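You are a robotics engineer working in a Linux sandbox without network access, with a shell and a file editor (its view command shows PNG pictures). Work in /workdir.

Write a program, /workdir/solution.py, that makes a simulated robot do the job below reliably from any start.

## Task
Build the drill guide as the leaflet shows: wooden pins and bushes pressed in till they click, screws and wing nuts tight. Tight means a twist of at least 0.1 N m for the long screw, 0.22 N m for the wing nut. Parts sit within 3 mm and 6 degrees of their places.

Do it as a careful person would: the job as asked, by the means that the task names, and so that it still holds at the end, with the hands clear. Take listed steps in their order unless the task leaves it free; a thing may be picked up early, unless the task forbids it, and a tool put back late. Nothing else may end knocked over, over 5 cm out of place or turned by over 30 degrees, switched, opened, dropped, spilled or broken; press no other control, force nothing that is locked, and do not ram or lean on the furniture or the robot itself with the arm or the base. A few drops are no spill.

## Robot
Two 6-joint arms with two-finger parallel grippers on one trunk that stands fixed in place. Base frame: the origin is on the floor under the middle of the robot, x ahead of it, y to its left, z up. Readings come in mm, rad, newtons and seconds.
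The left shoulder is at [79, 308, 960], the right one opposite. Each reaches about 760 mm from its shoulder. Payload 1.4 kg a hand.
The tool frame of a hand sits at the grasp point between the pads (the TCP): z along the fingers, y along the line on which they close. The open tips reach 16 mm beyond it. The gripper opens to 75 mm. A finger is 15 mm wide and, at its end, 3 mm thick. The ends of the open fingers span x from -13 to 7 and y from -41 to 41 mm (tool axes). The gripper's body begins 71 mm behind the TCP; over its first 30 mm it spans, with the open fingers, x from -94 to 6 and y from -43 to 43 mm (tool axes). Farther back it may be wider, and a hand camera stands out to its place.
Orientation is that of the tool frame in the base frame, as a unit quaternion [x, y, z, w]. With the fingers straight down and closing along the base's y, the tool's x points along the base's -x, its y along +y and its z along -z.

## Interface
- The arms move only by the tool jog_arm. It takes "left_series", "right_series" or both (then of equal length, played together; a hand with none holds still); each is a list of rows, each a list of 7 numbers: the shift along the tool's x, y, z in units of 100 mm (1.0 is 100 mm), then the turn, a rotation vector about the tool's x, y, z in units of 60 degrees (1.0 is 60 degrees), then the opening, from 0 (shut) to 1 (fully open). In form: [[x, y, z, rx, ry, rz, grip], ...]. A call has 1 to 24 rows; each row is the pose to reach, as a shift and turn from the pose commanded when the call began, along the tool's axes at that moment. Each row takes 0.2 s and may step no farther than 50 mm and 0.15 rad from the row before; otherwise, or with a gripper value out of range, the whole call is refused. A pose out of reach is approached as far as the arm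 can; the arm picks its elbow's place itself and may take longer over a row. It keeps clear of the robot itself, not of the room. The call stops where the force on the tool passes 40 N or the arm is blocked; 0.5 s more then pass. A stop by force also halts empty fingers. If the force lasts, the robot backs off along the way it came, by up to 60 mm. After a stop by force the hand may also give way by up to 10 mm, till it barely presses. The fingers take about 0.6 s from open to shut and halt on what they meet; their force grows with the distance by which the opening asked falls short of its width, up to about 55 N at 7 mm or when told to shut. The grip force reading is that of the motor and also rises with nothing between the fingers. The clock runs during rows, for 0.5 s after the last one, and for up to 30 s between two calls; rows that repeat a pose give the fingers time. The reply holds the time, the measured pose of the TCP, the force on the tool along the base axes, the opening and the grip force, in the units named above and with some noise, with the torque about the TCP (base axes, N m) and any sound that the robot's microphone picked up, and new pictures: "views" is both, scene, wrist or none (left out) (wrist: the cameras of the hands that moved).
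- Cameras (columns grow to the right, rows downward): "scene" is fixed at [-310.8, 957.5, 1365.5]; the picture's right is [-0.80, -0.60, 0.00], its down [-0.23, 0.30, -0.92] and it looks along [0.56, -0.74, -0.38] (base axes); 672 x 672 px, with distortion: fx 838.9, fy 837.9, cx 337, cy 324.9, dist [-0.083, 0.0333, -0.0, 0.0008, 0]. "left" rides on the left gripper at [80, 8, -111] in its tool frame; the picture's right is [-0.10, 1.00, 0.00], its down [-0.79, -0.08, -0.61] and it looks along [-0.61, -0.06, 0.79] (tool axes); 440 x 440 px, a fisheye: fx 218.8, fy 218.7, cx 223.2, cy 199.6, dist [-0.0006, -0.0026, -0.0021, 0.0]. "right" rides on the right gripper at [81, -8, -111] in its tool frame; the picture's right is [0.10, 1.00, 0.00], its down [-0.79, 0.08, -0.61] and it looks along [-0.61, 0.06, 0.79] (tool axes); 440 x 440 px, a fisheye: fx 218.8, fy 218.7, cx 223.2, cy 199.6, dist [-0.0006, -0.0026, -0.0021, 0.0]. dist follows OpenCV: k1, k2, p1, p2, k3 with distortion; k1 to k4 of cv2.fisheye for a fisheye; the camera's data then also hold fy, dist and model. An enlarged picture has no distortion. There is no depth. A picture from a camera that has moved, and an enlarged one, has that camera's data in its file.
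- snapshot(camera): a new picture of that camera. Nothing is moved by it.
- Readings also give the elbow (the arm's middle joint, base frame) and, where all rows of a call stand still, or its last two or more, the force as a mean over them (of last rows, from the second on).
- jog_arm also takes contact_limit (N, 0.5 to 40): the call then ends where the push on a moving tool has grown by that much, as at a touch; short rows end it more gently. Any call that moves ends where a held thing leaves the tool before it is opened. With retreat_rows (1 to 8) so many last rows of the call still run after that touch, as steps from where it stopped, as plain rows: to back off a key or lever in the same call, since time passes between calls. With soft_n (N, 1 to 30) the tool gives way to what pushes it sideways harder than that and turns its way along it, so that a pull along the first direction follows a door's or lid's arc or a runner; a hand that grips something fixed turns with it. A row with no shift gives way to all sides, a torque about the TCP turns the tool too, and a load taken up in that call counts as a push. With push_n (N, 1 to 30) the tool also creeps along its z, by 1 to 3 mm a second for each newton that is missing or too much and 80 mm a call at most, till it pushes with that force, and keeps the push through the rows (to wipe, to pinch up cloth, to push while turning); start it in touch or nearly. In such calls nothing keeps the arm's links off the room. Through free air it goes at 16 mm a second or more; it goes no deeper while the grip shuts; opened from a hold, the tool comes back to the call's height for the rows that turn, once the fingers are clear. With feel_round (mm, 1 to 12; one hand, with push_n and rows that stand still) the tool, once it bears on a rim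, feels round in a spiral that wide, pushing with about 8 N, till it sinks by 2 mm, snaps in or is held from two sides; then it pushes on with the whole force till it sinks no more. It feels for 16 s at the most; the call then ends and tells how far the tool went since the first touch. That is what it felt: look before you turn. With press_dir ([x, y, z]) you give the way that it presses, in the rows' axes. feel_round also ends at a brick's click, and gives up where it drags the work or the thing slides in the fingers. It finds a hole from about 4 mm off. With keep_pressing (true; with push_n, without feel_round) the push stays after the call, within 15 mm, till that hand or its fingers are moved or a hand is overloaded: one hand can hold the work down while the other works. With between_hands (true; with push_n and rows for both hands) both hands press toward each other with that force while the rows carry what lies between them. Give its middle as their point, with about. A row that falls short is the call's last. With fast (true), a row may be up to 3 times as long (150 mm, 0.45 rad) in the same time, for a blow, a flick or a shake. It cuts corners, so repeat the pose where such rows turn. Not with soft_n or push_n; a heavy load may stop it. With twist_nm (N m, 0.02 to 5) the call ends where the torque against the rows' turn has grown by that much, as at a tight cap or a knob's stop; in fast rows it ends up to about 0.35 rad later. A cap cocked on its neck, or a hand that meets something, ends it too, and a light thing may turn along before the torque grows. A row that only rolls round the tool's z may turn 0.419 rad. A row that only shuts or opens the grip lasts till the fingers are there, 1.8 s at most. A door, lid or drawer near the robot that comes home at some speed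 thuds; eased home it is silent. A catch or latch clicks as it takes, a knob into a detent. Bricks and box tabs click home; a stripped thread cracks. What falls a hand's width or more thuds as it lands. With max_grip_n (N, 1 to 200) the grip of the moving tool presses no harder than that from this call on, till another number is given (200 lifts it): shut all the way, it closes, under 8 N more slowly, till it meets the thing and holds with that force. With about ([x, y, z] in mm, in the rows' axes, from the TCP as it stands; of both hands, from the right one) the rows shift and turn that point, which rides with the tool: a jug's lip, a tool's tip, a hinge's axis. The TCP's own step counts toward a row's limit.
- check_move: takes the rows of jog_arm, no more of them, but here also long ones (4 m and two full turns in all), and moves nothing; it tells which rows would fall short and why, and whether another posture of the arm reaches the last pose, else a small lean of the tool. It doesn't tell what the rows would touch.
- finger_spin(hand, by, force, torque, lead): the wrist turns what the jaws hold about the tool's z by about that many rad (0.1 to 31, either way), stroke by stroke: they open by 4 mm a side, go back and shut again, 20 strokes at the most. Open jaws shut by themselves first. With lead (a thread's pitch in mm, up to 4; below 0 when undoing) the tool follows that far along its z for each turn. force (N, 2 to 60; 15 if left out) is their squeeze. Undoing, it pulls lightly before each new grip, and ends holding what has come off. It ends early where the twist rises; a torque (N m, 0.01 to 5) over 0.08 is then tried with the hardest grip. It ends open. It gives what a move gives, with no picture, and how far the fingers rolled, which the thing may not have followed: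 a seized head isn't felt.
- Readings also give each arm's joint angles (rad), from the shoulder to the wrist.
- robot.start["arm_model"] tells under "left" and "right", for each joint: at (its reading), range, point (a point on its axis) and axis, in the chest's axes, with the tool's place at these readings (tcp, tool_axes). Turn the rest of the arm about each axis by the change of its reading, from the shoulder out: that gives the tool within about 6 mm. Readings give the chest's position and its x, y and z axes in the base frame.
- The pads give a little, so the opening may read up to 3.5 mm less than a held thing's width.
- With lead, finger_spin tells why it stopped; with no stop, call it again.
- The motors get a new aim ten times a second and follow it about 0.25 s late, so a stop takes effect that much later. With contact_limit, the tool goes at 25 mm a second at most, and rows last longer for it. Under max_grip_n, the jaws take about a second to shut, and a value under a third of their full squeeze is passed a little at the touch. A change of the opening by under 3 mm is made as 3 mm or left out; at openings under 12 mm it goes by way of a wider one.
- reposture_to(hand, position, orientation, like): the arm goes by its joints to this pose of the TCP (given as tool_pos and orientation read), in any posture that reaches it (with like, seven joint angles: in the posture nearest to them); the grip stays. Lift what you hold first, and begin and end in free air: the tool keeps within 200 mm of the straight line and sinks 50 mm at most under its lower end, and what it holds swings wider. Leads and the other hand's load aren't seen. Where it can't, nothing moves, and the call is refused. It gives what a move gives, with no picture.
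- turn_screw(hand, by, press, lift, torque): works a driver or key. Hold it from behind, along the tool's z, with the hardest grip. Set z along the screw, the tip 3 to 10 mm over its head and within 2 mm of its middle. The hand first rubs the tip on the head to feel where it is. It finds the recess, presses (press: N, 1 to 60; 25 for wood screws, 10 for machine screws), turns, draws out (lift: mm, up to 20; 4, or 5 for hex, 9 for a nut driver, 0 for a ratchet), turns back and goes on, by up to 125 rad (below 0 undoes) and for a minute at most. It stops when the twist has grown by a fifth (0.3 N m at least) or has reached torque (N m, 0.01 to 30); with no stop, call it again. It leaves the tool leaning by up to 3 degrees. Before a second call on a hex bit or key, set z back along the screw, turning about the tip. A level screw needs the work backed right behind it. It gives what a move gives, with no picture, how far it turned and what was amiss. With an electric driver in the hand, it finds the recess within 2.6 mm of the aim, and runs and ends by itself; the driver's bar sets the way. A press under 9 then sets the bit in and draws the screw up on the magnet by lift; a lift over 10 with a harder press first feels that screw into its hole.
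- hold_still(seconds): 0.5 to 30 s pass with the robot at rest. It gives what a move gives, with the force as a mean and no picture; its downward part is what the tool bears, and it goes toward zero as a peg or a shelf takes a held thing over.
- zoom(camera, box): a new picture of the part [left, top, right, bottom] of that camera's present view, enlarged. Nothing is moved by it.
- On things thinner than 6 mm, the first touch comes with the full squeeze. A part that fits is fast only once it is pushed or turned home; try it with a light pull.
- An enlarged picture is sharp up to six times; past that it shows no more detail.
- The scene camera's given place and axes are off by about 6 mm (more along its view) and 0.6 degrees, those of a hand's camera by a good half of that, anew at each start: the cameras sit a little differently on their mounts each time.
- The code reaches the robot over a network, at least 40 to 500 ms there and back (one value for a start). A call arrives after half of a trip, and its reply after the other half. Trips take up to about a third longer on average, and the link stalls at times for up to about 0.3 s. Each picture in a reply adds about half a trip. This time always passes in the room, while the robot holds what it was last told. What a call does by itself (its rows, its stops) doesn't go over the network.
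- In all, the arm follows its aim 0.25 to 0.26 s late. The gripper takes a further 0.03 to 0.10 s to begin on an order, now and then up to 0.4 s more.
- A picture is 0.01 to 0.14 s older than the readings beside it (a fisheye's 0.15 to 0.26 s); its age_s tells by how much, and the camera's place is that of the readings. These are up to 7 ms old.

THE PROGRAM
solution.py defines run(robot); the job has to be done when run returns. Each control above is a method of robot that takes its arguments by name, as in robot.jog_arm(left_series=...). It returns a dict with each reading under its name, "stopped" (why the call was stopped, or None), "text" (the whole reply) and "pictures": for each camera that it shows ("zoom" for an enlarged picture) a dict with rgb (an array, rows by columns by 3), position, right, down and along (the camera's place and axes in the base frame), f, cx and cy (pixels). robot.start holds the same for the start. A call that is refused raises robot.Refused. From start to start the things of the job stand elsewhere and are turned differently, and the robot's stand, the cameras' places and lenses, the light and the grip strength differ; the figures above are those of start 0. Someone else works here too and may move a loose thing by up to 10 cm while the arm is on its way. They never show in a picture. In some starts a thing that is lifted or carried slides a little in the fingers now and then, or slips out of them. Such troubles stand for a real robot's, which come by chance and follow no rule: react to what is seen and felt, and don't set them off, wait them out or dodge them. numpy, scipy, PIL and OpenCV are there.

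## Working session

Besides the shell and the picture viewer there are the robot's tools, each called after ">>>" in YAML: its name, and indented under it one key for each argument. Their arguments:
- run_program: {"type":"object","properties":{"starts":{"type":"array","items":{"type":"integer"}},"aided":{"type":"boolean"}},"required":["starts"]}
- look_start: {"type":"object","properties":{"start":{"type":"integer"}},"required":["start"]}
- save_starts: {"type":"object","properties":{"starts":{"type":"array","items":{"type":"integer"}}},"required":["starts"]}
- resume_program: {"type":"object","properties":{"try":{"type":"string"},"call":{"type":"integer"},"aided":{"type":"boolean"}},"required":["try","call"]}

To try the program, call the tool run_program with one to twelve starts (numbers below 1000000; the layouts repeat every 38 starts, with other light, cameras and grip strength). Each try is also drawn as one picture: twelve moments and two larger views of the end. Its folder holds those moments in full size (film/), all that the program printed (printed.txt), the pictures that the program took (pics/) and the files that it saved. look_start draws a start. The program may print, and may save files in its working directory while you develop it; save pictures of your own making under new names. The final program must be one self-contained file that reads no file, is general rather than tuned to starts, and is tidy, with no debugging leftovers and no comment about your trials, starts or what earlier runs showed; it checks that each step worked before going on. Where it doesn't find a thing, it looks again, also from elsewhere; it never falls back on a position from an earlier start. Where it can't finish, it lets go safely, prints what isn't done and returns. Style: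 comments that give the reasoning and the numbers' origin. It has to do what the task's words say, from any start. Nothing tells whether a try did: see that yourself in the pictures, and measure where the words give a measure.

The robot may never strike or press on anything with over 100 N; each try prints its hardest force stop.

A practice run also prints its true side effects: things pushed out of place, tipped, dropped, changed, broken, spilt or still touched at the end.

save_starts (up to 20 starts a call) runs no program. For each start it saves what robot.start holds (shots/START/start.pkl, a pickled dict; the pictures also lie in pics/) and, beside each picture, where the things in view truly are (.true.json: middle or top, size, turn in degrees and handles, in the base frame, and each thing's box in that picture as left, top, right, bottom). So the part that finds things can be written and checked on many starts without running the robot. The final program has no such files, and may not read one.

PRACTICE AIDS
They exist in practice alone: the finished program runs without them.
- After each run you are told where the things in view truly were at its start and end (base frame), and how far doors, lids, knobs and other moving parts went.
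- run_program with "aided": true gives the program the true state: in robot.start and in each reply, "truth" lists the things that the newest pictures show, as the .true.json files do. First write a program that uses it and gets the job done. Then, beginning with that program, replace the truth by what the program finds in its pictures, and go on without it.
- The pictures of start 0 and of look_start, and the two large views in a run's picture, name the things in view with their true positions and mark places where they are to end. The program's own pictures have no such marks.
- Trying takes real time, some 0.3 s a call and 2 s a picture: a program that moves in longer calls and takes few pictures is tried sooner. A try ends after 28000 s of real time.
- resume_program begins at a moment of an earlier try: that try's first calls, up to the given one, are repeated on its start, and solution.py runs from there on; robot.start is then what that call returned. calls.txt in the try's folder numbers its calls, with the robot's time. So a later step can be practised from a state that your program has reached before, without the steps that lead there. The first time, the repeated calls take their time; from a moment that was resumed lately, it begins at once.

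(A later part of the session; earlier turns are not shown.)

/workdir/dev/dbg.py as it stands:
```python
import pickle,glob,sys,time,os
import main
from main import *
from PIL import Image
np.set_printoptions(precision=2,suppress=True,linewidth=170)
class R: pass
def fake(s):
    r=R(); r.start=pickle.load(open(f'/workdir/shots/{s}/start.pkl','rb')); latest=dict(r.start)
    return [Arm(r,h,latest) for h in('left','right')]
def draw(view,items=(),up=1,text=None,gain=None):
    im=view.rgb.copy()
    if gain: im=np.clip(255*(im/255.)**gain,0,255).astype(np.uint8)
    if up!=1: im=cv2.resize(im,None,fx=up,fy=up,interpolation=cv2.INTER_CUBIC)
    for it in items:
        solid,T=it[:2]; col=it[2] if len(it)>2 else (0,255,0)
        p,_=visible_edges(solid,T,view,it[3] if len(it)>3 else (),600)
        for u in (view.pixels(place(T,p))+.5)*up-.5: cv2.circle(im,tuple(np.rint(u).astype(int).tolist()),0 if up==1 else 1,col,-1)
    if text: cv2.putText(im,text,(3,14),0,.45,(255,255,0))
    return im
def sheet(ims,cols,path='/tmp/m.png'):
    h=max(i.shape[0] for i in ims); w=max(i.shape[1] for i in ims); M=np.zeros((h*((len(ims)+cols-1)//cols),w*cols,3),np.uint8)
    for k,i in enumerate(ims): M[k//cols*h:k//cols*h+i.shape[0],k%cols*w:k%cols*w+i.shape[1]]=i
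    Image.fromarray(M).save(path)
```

```bash
cd /workdir; ls; wc -l src/*; ls runs | tail -8; cat solution.py; cat dev/ex.py
```

```text
build.py
dev
montage.py
pics
runs
shots
solution.py
src
start0
   191 src/10_geometry.py
    70 src/20_bench.py
   280 src/30_arm.py
   183 src/40_views.py
   156 src/45_fit.py
   208 src/50_cell.py
   211 src/55_survey.py
   205 src/60_parts.py
   200 src/65_grasps.py
   156 src/70_handling.py
   228 src/75_seating.py
   108 src/78_turning.py
   171 src/80_staging.py
   142 src/85_board.py
    67 src/88_search.py
   115 src/90_job.py
  2691 total
070_start1
071_start1
072_start0
072_start14
072_start17
072_start2
072_start4
072_start5
import sys; sys.path.insert(0,'/workdir/dev')
from ex import *
def run(robot): whole(robot)
"""dev-only: restore a saved cell in a resumed run; notes go to the printout and to picture sheets"""
import sys,time,pickle; sys.path.insert(0,'/workdir/dev')
import main
from main import *
from rec import *
from dbg import draw,sheet
np.set_printoptions(precision=1,suppress=True,linewidth=170)
IMS=[]; STATE={'quiet':()}
def note(*what):
    out=[]; pics=[]
    for w in what:
        if isinstance(w,Cell): keep(w,'s%s'%what[1],quiet=True); out.append('t=%.0f cpu=%.0f'%(w.left.latest['time'],time.process_time()))
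        elif isinstance(w,list) and len(w) and isinstance(w[0],View): pass
        elif isinstance(w,tuple) and len(w) and isinstance(w[0],View): pics.append(w)
        elif isinstance(w,(float,np.floating)): out.append('%.2f'%w)
        else: out.append(str(w))
    r=STATE.get('r'); line=f"[{r.n if r else ''}] "+' '.join(out)
    for w in pics:
        items=[(w[i],w[i+1],c) for i,c in zip(range(1,len(w),2),((0,255,0),(255,0,255),(0,255,255)))]
        IMS.append(cv2.resize(draw(w[0],items,text=line[:50]),(440,440))); line+=f' #{len(IMS)-1}'
        cv2.imwrite(f'n{len(IMS)-1:03d}.jpg',IMS[-1][...,::-1]); 
        if STATE.get('views') and len(w)>1:
            v=copy.copy(w[0]); v.field=None; v.arm=None; pickle.dump((what[:2] if isinstance(what[1],str) else what[:1],v,w[2]),open(f'v{len(IMS)-1:03d}.pk','wb'))
        if STATE.get('lean'): IMS[-1]=None
    if r: r.log.write('  NOTE '+line+'\n'); r.log.flush()
    if str(what[0]) not in STATE['quiet']: print(line)
main.note=note
def restore(robot,path,n=None):
    d=pickle.load(open(path,'rb')); cell=d['cell']; r=Rec(robot,n or d['n']); STATE['r']=r
    pad(cell)
    latest=cell.left.latest; latest.update(robot.start)
    for a in cell.arms:
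        a.robot=r; a.latest=latest; a.free=getattr(a,"free",0.); a.heard=""; a.span=a.width()
        if n or not d.get('aims'): a.anchor()
    for t in cell.things: t.failures=getattr(t,"failures",0); t.lost=getattr(t,"lost",False); t.solid=SOLIDS[t.kind]; t.seat=getattr(t,'seat',None); t.pose=pose(t.pose[:3,3],Rotation.from_matrix(t.pose[:3,:3]).as_matrix())
    return cell,r,d
def keep(cell,name,quiet=False,**kw):
    r=cell.left.robot; lat=cell.left.latest; pics=lat.pop('pictures',None); save(dict(cell=cell,n=r.n,aims=True,**kw),name+'.pk')
    if not quiet: note('state',name,'call',r.n)
def desc(T): return np.r_[T[:3,3],np.degrees(turn_vector(T))]
def extra(arm):
    t=arm.latest['text']; return [l[:110] for l in t.split('\n') if not l.startswith(('left_','right_','chest','time','left joints','right joints','stops so far'))]
def kinds(cell,kind): return [t for t in cell.things if t.kind==kind]
def load_view(arm,stem,width=28):
    import json
    d=json.load(open(stem+'.json')); d['rgb']=cv2.imread(stem+'.png')[...,::-1].copy(); arm.latest[f'{arm.name}_gripper_width']=width
    if 'dist' not in d and 'zoom' not in stem: d={**arm.lens,**d}
    return View(arm,d)
def unpickle(path):
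    d=pickle.load(open(path,'rb'))
    for t in d['cell'].things: t.solid=SOLIDS[t.kind]; t.failures=0; t.lost=False
    pad(d["cell"])
    return d
def pad(cell):
    cell.lane=getattr(cell,'lane',[])
    for t in cell.things: t.clicked=getattr(t,'clicked',False); t.seat=getattr(t,'seat',None)
    for a in cell.arms: a.free=getattr(a,'free',0.); a.heard=''; a.held=getattr(a,'held',None)
    for a in cell.arms: a.errors=np.r_[a.errors,np.zeros(len(ERROR_SPREAD)-len(a.errors))]

QUIET=('lower','slide','push','in hand','work','look','stroke','state','pressed','high','plan','grip','felt','hop','pushed','wiggled','caught','HEARD','stock','pulled','calibrated','DONE')
def whole(robot,quiet=QUIET):
    """the whole job with a log"""
    r=Rec(robot); STATE.update(r=r,quiet=quiet,lean=True); main.print=lambda *a:note('SAY',*a) if not str(a[0]).startswith('Trouble') else None
    try: main.run(r)
    finally: note('END','t=%.0f cpu=%.0f'%(r.time,time.process_time()))
def onward(robot,path,quiet=QUIET,last=19):
    """the rest of the job from a kept state"""
    cell,r,d=restore(robot,path); STATE.update(quiet=quiet,lean=True); main.print=lambda *a:None
    for i,seat in enumerate(SEATS[:last+1]):
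        if i<=int(os.path.basename(path)[1:-3]): continue
        if i in(0,4): persist(cell,r,bring_board)
        if not persist(cell,r,build_in,seat): break
        note('DONE',i,seat.kind,cell)
    for t in cell.things: t.lost=False
    persist(cell,r,stand_clear); note('END',i)
```

```bash
cd /workdir; cat src/30_arm.py src/50_cell.py
```

```text
# ======================================================================================
# The arms
# ======================================================================================

# Joint ranges and link lengths are those of robot.start["arm_model"], written for the six
# joints that move: base yaw, shoulder, elbow, wrist pitch, wrist yaw, roll.
JOINT_LOW = np.array([-2.5, -1.536, -1.536, -1.536, -1.536, -2.059])
JOINT_HIGH = np.array([2.5, 2.059, 1.483, 1.536, 1.536, 2.059])
JOINT_AXES = np.array([Z, Y, Y, Y, Z, X])
LINKS = np.array([(20, 0, 0), (0, 0, 264), (245, 0, 60), (74, 0, 0), (0, 0, 0), (166.3, 0, -44)], float)
TOOL_AXES = np.array([[0, 0, 1.0], [0, 1, 0], [-1, 0, 0]])
STIFFNESS = np.array([72, 72, 72, 9, 8, 10.0])  # N m per rad, from pressing on the mat
FLEX = 0.25  # mm per N: by so much the readings go on down when the tool is held up
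LINK_MASSES = np.array([0, 1.4, 1.0, 0.45, 0.4, 0.7])  # kg, rough: they only shape the sag


def chain(q):
    """The frame of each link at its joint, and last the tool's pose, from the arm's foot."""
    frames, R, p = [], np.eye(3), np.zeros(3)
    for angle, axis, link in zip(q, JOINT_AXES, LINKS):
        R = R @ turn(axis * angle)
        frames.append(pose(p, R))
        p = p + R @ link
    return frames + [pose(p, R @ TOOL_AXES)]


def joints_for(T):
    """Joint angles for a tool pose (or a stack of them), elbow up. Out of reach, the arm is stretched."""
    wrist = T[..., :3, 3] - 166.3 * T[..., :3, 2] - 44 * T[..., :3, 0]
    yaw = np.arctan2(wrist[..., 1], wrist[..., 0])
    cos, sin = np.cos(yaw)[..., None], np.sin(yaw)[..., None]
    outward, sideways = cos * T[..., 0, :3] + sin * T[..., 1, :3], cos * T[..., 1, :3] - sin * T[..., 0, :3]
    side, roll = np.arcsin(np.clip(sideways[..., 2], -1, 1)), np.arctan2(sideways[..., 0], sideways[..., 1])
    pitch = np.arctan2(-T[..., 2, 2], outward[..., 2])
    out, up = np.hypot(wrist[..., 0], wrist[..., 1]) - 20 - 74 * np.cos(pitch), wrist[..., 2] + 74 * np.sin(pitch)
    upper, fore = 264, np.hypot(245, 60)
    bend = np.arccos(np.clip((out ** 2 + up ** 2 - upper ** 2 - fore ** 2) / (2 * upper * fore), -1, 1))
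    shoulder = np.arctan2(out, up) - np.arctan2(fore * np.sin(bend), upper + fore * np.cos(bend))
    elbow = bend - np.arctan2(245, 60)
    return np.stack([yaw, shoulder, elbow, pitch - shoulder - elbow, side, roll], -1)


def weight_torques(q):
    """What the arm's own weight puts on each joint, N m."""
    frames = chain(q)
    origins = np.array([frame[:3, 3] for frame in frames]) / 1000
    weights = np.outer(LINK_MASSES, -9.81 * Z)
    moments = np.cross((origins[:-1] + origins[1:]) / 2, weights)
    about_joints = np.cumsum(moments[::-1], 0)[::-1] - np.cross(origins[:-1], np.cumsum(weights[::-1], 0)[::-1])
    return np.array([frame[:3, :3] @ axis @ m for frame, axis, m in zip(frames, JOINT_AXES, about_joints)])


def levers(q):
    """How far (m) the fingertips move for one rad of each joint."""
    frames = chain(q)
    tip = place(frames[-1], 12 * Z)
    return np.array([np.cross(frame[:3, :3] @ axis, tip - frame[:3, 3]) for frame, axis in zip(frames, JOINT_AXES)]) / 1000


USUAL_TORQUES = weight_torques([0, 0.7, -0.2, 0.9, 0, 0])  # at work over the mat


def finger_pieces(opening):
    """The two fingers as convex pieces in the tool's frame: a blunt tip, a wedge and a long heel.

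    The tips end at 16 mm, but are felt to touch about 1 mm sooner.
    """
    sections = [(17, -5, 3), (-11, -30, 7.5), (-35, -54, 17), (-48, -96, 22), (-71, -96, 28)]  # z, back edge, thickness
    return [np.vstack([block((back, 6.5), side * (opening / 2 + np.array([0, thick])), (z,))
                       for z, back, thick in piece])
            for side in (-1, 1) for piece in (sections[:2], sections[1:3], sections[2:])]


HAND_PIECES = [block((-96, 8), (-45, 45), (-88, -66)), block((-74, -14), (-30, 30), (-205, -88))]
CAMERA_PIECES = [np.array([(x, y, z) for x, z in ((82, -137), (99, -124), (87, -106), (70, -119)) for y in (-22, 22)], float),
                 block((-14, 72), (-14, 14), (-128, -116))]

# An arm's errors: its foot's place (3), joint zeros (6), sag per N m (6), the camera's seat
# (3 + 3) and the foot's tilt (2). The spreads follow the figures given for the robot.
ERROR_SPREAD = np.r_[150, 150, 3, [0.02] * 6, 1e-5, 0.0015, 0.0015, 0.008, 0.008, 1e-5,
                     [3.5] * 3, [0.007] * 3, [0.012] * 2]


class Arm:
    """One arm. Its methods take and give true poses in the bench's frame."""

    def __init__(self, robot, name, latest):
        self.robot, self.name, self.latest = robot, name, latest
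        self.side = 1 if name == "left" else -1
        self.foot = np.array([60.0, 300.0 * self.side, 960.0])
        self.errors = np.zeros(len(ERROR_SPREAD))
        self.lens = {key: value for key, value in robot.start["pictures"][name].items() if key != "rgb"}
        self.mount = inverse(self.read_pose()) @ shifted(camera_pose(self.lens), -self.foot)
        self.opening, self.aim = 75.0, self.read_pose()
        self.held, self.hold = None, None  # what the fingers hold, and its pose in the tool's frame
        self.span, self.taken_from = 0.0, None  # the opening with which it was taken, and how it lay
        self.free = 0.0  # the upward force that is read with nothing borne
        self.heard = ""  # the sounds that came with this arm's moves

    # ---- between readings and truth

    def read(self, what):
        return self.latest[f"{self.name}_{what}"]

    def read_pose(self):
        axes = Rotation.from_quat(self.read("orientation")).as_matrix()
        return pose(np.array(self.read("tool_pos")) - self.foot, axes)

    def base(self):
        return self.foot + self.errors[:3]

    def stand(self, errors):
        return pose(self.foot + errors[:3], turn((*errors[21:23], 0)))

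    def flange(self, q, torques, errors):
        return self.stand(errors) @ chain(q + errors[3:9] + errors[9:15] * torques)[-1]

    def seat(self, errors):
        return pose(errors[15:18], turn(errors[18:21]))

    def true_pose(self, reading):
        q = joints_for(reading)
        return self.flange(q, weight_torques(q), self.errors)

    def joints(self, T):
        """The joint readings at which the tool truly is at T."""
        q = joints_for(inverse(self.stand(self.errors)) @ T) - self.errors[3:9]
        return q - self.errors[9:15] * weight_torques(q)

    def pose(self):
        return self.true_pose(self.read_pose())

    def eye(self):
        """The camera's true pose in the tool's frame."""
        return self.mount @ self.seat(self.errors)

    def width(self):
        return self.read("gripper_width")

    def slack(self, T):
        """How far (rad) the joints stay from their limits and from a straight elbow at T."""
        q = joints_for(inverse(self.stand(self.errors)) @ T)
        read = q - self.errors[3:9] - self.errors[9:15] * USUAL_TORQUES
        straight = np.minimum(q[..., 2], read[..., 2]) + np.arctan2(245, 60) - 0.25
        return np.minimum(np.minimum(read - JOINT_LOW, JOINT_HIGH - read).min(-1), straight)

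    def off_body(self, T):
        """The room (mm) that is left at T between the hand and the robot's own shelf and feet.

        check_move shows that it keeps the camera's middle 40 mm from them, and the fingers,
        counted as wide open, 20 mm. The shelf ends 90 mm ahead of the shoulders and 90 mm
        under them; the camera keeps 50 mm higher still, or the shelf would block its view.
        """
        points = place(self.aim_for(T), np.vstack([self.mount[:3, 3], *finger_pieces(75)]))
        points[0, 2] -= 50
        shelf = np.hypot(np.maximum(points[:, 0] - 90, 0), np.maximum(points[:, 2] + 90, 0))
        room = np.minimum(shelf, np.hypot(points[:, 0], points[:, 1]) - 50)
        return min(room[0] - 40, room[1:].min() - 20)

    # ---- moving

    def call(self, control, **arguments):
        reply = getattr(self.robot, control)(**arguments)
        self.latest.update(reply)
        self.heard += f"{reply.get('heard') or ''} "
        if reply.get("heard"):  # DEV
            note("HEARD", reply["heard"])  # DEV
        if self.held and self.opening == 0 and abs(self.width() - self.span) > 2.5:
            self.span = self.width()
            self.anchor()
            raise Lost(self.held, "has slipped in the fingers" if self.span > 1.5 else "has slipped out of the fingers")
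        return reply

    def jog(self, rows, **options):
        return self.call("jog_arm", **{f"{self.name}_series": rows}, **options)

    def send(self, aims, **options):
        """Runs through aims, given as the poses that would be read. Returns why it stopped early, if it did."""
        path = [self.aim]
        for aim in aims:
            distance, angle = gap(path[-1], aim)
            count = int(np.ceil(max(distance / 48, angle / 0.146, 1)))
            path += [blend(path[-1], aim, i / count) for i in range(1, count)] + [aim]
        for first in range(1, len(path), 24):
            steps = inverse(self.aim) @ path[first:first + 24]
            reply = self.jog([[*(T[:3, 3] / 100).tolist(), *(turn_vector(T) / np.radians(60)).tolist(),
                               self.opening / 75] for T in steps], **options)
            if reply["stopped"] or "out of reach" in reply["text"]:
                self.anchor()
                return reply["stopped"] or "a pose was out of reach"
            self.aim = path[first + len(steps) - 1]
        return None

    def anchor(self):
        """Makes the present pose the commanded one, where that is no longer known."""
        self.call("reposture_to", hand=self.name, position=self.read("tool_pos"),
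                  orientation=self.read("orientation"), like=self.read("joint angles"))
        self.aim = self.read_pose()

    def aim_for(self, T, push=0.0):
        """What to aim at for the tool to be at T and to push down there (N)."""
        q = self.joints(T)
        return chain(q - levers(q) @ Z * push / STIFFNESS)[-1]

    def line(self, goal, step=20.0, swing=0.12):
        start = self.pose()
        distance, angle = gap(start, goal)
        count = int(np.ceil(max(distance / step, angle / swing, 1)))
        return [blend(start, goal, (i + 1) / count) for i in range(count)]

    def follow(self, poses, wait=2, **options):
        """Runs through poses, bearing what is held. The rows of waiting let the arm come to rest."""
        weight = WEIGHTS.get(self.held.kind, 0) if self.held else 0
        aims = [self.aim_for(T, -weight) for T in poses]
        return self.send(aims + aims[-1:] * wait, **options)

    def aim_moved(self, shift, push=0.0):
        """The aim moved on by a shift (mm) and by more downward push (N).

        Sideways shifts go mostly to the soft wrist joints: the friction of shoulder and elbow
        would swallow them, and in touch they then change the downward push least.
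        """
        arms = levers(joints_for(self.read_pose()))
        yields = arms / STIFFNESS[:, None]
        force = np.linalg.solve(arms.T @ yields, np.multiply(shift, (1, 1, 0)) / 1000) - push * Z
        return chain(joints_for(shifted(self.aim, Z * shift[2])) + yields @ force)[-1]

    def nudge(self, shift=(0, 0, 0), push=0.0, rows=1, wait=2):
        goal = self.aim_moved(shift, push)
        return self.send([blend(self.aim, goal, min((i + 1) / rows, 1)) for i in range(rows + wait)])

    def wiggle(self, *radii):
        """Circles the aim round its place. In touch that is a sideways force of 1 N for 4 mm."""
        return self.send([self.aim_moved(point) for radius in radii for point in circle(radius, 0, count=6)] + [self.aim] * 2)

    def trim(self, goal, across=0.6, up=1.5, tries=5):
        """Takes out the few mm by which friction and sag leave the tool off a pose."""
        for _ in range(tries):
            miss = goal[:3, 3] - self.pose()[:3, 3]
            off = np.array([np.hypot(*miss[:2]) > across] * 2 + [abs(miss[2]) > up])
            if not off.any() or self.nudge(np.clip(miss * off * 0.9, -6, 6)):
                break

    def relax(self):
        """Takes the push off, so that the arm does not spring when it lets go, but stays in touch."""
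        load = self.bearing() - self.free
        if load > 2:
            rest, rows = shifted(self.read_pose(), Z * FLEX * (load - 1)), int(load / 4) + 2
            self.send([blend(self.aim, rest, min((i + 1) / rows, 1)) for i in range(rows + 1)])

    def bearing(self):
        """The upward force on the tool. It is good to about 1 N; the sideways ones are not."""
        return self.read("contact_force")[2]

    def twist(self):
        """The torque (N m) of the roll joint. Its lag behind the aim tells that better than the reading."""
        return STIFFNESS[5] * turn_vector(inverse(self.read_pose()) @ self.aim)[2]

    def grip(self, opening, **options):
        """Moves the fingers alone and returns the opening that they reach."""
        self.opening = float(np.clip(opening, 0, 75))
        self.jog([[0.0] * 6 + [self.opening / 75]] * 3, **options)
        return self.width()

    # ---- looking

    def snapshot(self):
        return View(self, self.robot.snapshot(camera=self.name)["pictures"][self.name])

    def close_up(self, points, margin=6.0):
        """An enlarged picture that holds the given points, with a margin in mm."""
        local = place(inverse(self.pose() @ self.eye()), np.atleast_2d(points))
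        pixels = project(self.lens, local)
        half = np.ptp(pixels, axis=0).max() / 2 + margin * self.lens["f"] / np.linalg.norm(local, axis=1).min()
        half = np.clip(half, 37, 150)  # a box of 74 px is the sixfold enlargement
        centre = np.clip((pixels.min(0) + pixels.max(0)) / 2, half, 439 - half)
        box = np.r_[centre - half, centre + half].tolist()
        return View(self, self.robot.zoom(camera=self.name, box=box)["pictures"]["zoom"])


# ======================================================================================
# Keeping clear of things
# ======================================================================================

def with_margins(*groups):
    """Rows of (x, y, z, margin, side): side tells which finger a point moves with."""
    return np.vstack([np.c_[points, np.full(len(points), margin), np.full(len(points), side)]
                      for points, margin, side in groups])


# The farther from the fingertips, the less exactly a point's place is known.
SHUT = finger_pieces(0)
HAND_SKIN = with_margins((skin(SHUT[0], 3), 0, -1), (skin(SHUT[3], 3), 0, 1),
                         *[(skin(SHUT[i], 7), margin, side) for i, margin, side in ((1, 1.5, -1), (2, 4, -1), (4, 1.5, 1), (5, 4, 1))],
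                         *[(skin(piece, 11), 5, 0) for piece in HAND_PIECES + CAMERA_PIECES])
FINGER_SKIN = HAND_SKIN[HAND_SKIN[:, 4] != 0]
BODY_SKIN = np.vstack([skin(piece, 45) for piece in (HAND_PIECES[0], CAMERA_PIECES[0])])
WRIST_SKIN = with_margins((skin(block((-40, 112), (-38, 38), (-40, 88)), 16), 10, 0))  # on the wrist pitch link


def finger_points(opening):
    return FINGER_SKIN[:, :3] + np.outer(FINGER_SKIN[:, 4], Y * opening / 2)


class Thing:
    """A loose part: what kind it is, where it lies and, once it is built in, its seat."""

    def __init__(self, kind, T):
        self.kind, self.solid, self.pose, self.seat = kind, SOLIDS[kind], T, None
        self.lost = False  # then the pose is only a guess
        self.clicked = False
        self.failures = 0  # tries that came to nothing since it was last put down elsewhere

    @property
    def middle(self):
        return place(self.pose, self.solid.middle)

    @property
    def pieces(self):
        return [place(self.pose, corners) for corners in self.solid.parts]


class Obstacles:
    """Convex pieces standing on the bench."""

    FIXED = [(faces_of(piece), piece) for piece in SUPPORTS + FURNITURE]

    def __init__(self, things, fixed=True):
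        self.pieces = self.FIXED * fixed + [(faces @ inverse(thing.pose), place(thing.pose, corners)) for thing in things
                                            for faces, corners in zip(thing.solid.pieces, thing.solid.parts)]
        self.low, self.high = (np.reshape([bound(corners, 0) for _, corners in self.pieces], (-1, 3)) for bound in (np.min, np.max))

    def heights(self):
        """A map of the tops, with a cell for 2 mm, that starts at x = 0 and y = -800."""
        heights = np.zeros((500, 800), np.float32)
        for i in np.argsort(self.high[:, 2]):
            cells = np.int32(self.pieces[i][1][:, 1::-1] / 2 + (400, 0))
            cv2.fillConvexPoly(heights, cv2.convexHull(cells), self.high[i, 2])
        return heights

    def under_body(self, tools):
        """A quick test, for a stack of tool poses, that nothing reaches up to the hand's body."""
        x, y, z = np.moveaxis(tools[:, :3, :3] @ BODY_SKIN.T + tools[:, :3, 3:], 1, 0)
        return (z > self.heights[np.clip(x // 2, 0, 499).astype(int), np.clip(y // 2 + 400, 0, 799).astype(int)] + 3).all(1)

    def clearance(self, points, margins=0.0, enough=12.0):
        """The least room that the points have beyond their margins, counted up to `enough`."""
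        margins = np.broadcast_to(margins, len(points))
        reach = enough + margins.max()
        across = np.ascontiguousarray(points.T)
        low, high = self.low[:, :, None] - reach, self.high[:, :, None] + reach
        for i in np.nonzero(((low[..., 0] < across.max(1)) & (high[..., 0] > across.min(1))).all(1))[0]:
            near, faces = ((across > low[i]) & (across < high[i])).all(0), self.pieces[i][0]
            if near.any():
                enough = min(enough, ((faces[:, :3] @ across[:, near] + faces[:, 3:]).max(0) - margins[near]).min())
        return enough

    def around(self, arm, T, opening, load=None):
        """The room round a hand at T, and round the points (tool frame) of what it carries."""
        points = HAND_SKIN[:, :3] + np.outer(HAND_SKIN[:, 4], Y * opening / 2)
        wrist = shifted(chain(joints_for(shifted(T, -arm.base())))[3], arm.base())
        room = min(self.clearance(place(T, points), HAND_SKIN[:, 3]),
                   self.clearance(place(wrist, WRIST_SKIN[:, :3]), WRIST_SKIN[:, 3]))
        if T[0, 3] - arm.base()[0] < 290:
            room = min(room, arm.off_body(T) - 3)
        return room if load is None else min(room, self.clearance(place(T, load)))


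class Cell:
    """The two arms and all that is known of the bench."""

    def __init__(self, robot):
        latest = dict(robot.start)
        self.left, self.right = self.arms = [Arm(robot, name, latest) for name in ("left", "right")]
        self.things = []
        self.lane = []  # convex pieces: the board's way, which is to be kept free

    def all(self, kind):
        return [thing for thing in self.things if thing.kind == kind]

    @property
    def board(self):
        return self.all("board")[0]

    def loose(self):
        """The small parts that are not built in."""
        return [thing for thing in self.things if not thing.seat and thing.kind not in SLABS]

    def on_board(self):
        """The board, what is built onto it and what lies on it."""
        def rides(thing):
            local = place(inverse(self.board.pose), thing.middle)
            return thing.seat or (abs(local[:2]) < self.board.solid.high[:2]).all() and local[2] > 21

        return [thing for thing in self.things if thing is self.board or rides(thing)]

    def move(self, thing, T):
        """Takes up a new pose of a thing. If it is part of the work, all of the work goes with it."""
        change = T @ inverse(thing.pose)
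        for other in self.on_board() if thing is self.board or thing.seat else [thing]:
            other.pose = change @ other.pose

    def obstacles(self, *without):
        held = [arm.held for arm in self.arms]
        return Obstacles([thing for thing in self.things if thing not in held + list(without)])

    def other(self, arm):
        return self.right if arm is self.left else self.left

    def home(self, arm):
        """Up and to its own side, where the arm is out of the other one's way."""
        return pose(arm.base() + (215, 40 * arm.side + 35, 20), hand_axes(0, 0))

    def park(self, arm):
        if gap(arm.pose(), self.home(arm))[0] > 25:
            self.travel(arm, self.home(arm), alone=False)

    def route(self, arm, start, goal):
        """Poses from start to goal: up, across by the joints, and down; as low as is free.

        Returns the roomiest way that was tried, and by how much (mm) its room falls short.
        """
        obstacles = self.obstacles()
        load = arm.held and place(arm.hold, arm.held.solid.skin)

        def room(T):
            return obstacles.around(arm, T, arm.opening, load) if arm.slack(T) > 0 else -50

        def raised(T, height, pull):
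            """Far out it has to be drawn in to get up, and close to the robot pushed out."""
            inward = unit((arm.base() - T[:3, 3]) * (1, 1, 0))
            return shifted(T, Z * max(height - T[2, 3], 0) + inward * pull * (1 if T[0, 3] > arm.errors[0] + 380 else -0.6))

        def straight(A, B):
            count = int(np.ceil(gap(A, B)[0] / 15))
            return [blend(A, B, (i + 1) / count) for i in range(count)]

        least = [min(6, room(T) - 0.5) for T in (start, goal)]
        lowest, best = min(start[2, 3], goal[2, 3]), (None, np.inf)
        for rise, pull in sorted(itertools.product((0, 25, 50, 80, 120, 170, 230), (0, 25, 60, 120)), key=sum):
            up, down = (raised(T, lowest + rise, pull) for T in (start, goal))
            a, b = arm.joints(up), arm.joints(down)
            count = int(np.ceil(max(abs(b - a) @ (500, 500, 400, 220, 170, 45) / 45, abs(b - a).sum() / 0.17, 1)))
            across = [arm.true_pose(chain(a + (b - a) * (i + 1) / count)[-1]) for i in range(count)]
            legs = straight(start, up), across, straight(down, goal)
            needs, lack = (least[0], 6 if count > 2 else min(least), least[1]), 0.0
            for T, need in ((T, need) for leg, need in zip(legs, needs) for T in leg):
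                lack = max(lack, need - room(T))
                if lack >= best[1]:
                    break
            else:
                best = [T for leg in legs for T in leg], lack
            if best[1] == 0:
                break
        return best

    def travel(self, arm, goal, alone=True):
        if alone:
            self.park(self.other(arm))
        for _ in range(3):
            poses, lack = self.route(arm, arm.pose(), goal)
            if lack > 0:
                there, back = self.route(arm, arm.pose(), self.home(arm)), self.route(arm, self.home(arm), goal)
                if max(there[1], back[1]) < lack:
                    poses, lack = there[0] + back[0], max(there[1], back[1])
            if lack > 4:
                raise Trouble(f"no free way for the {arm.name} hand")
            stopped = arm.follow(poses)
            if not stopped:
                return
        raise Trouble(f"the {arm.name} arm was stopped on its way: {stopped}")

    def viewpoint(self, arm, x, y, z, yaw, lean):
        """The asked pose, or one drawn back and leant forward till it is free and in reach.

        All of the hand stays 20 mm over the studs, the tallest of the things that may not be known yet.
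        """
        obstacles = self.obstacles()
        for back in range(0, 200, 15):
            inward = unit((arm.base() - (x, y, z)) * (1, 1, 0))
            T = pose((x, y, z + back / 4) + back * inward, hand_axes(yaw, lean + back / 8))
            T = shifted(T, Z * max(MAT + 70 - lowest_of_hand(T[None], 75)[0], 0))
            if arm.slack(T) > 0.08 and obstacles.around(arm, T, arm.opening) >= 12:
                return T
        return None
```

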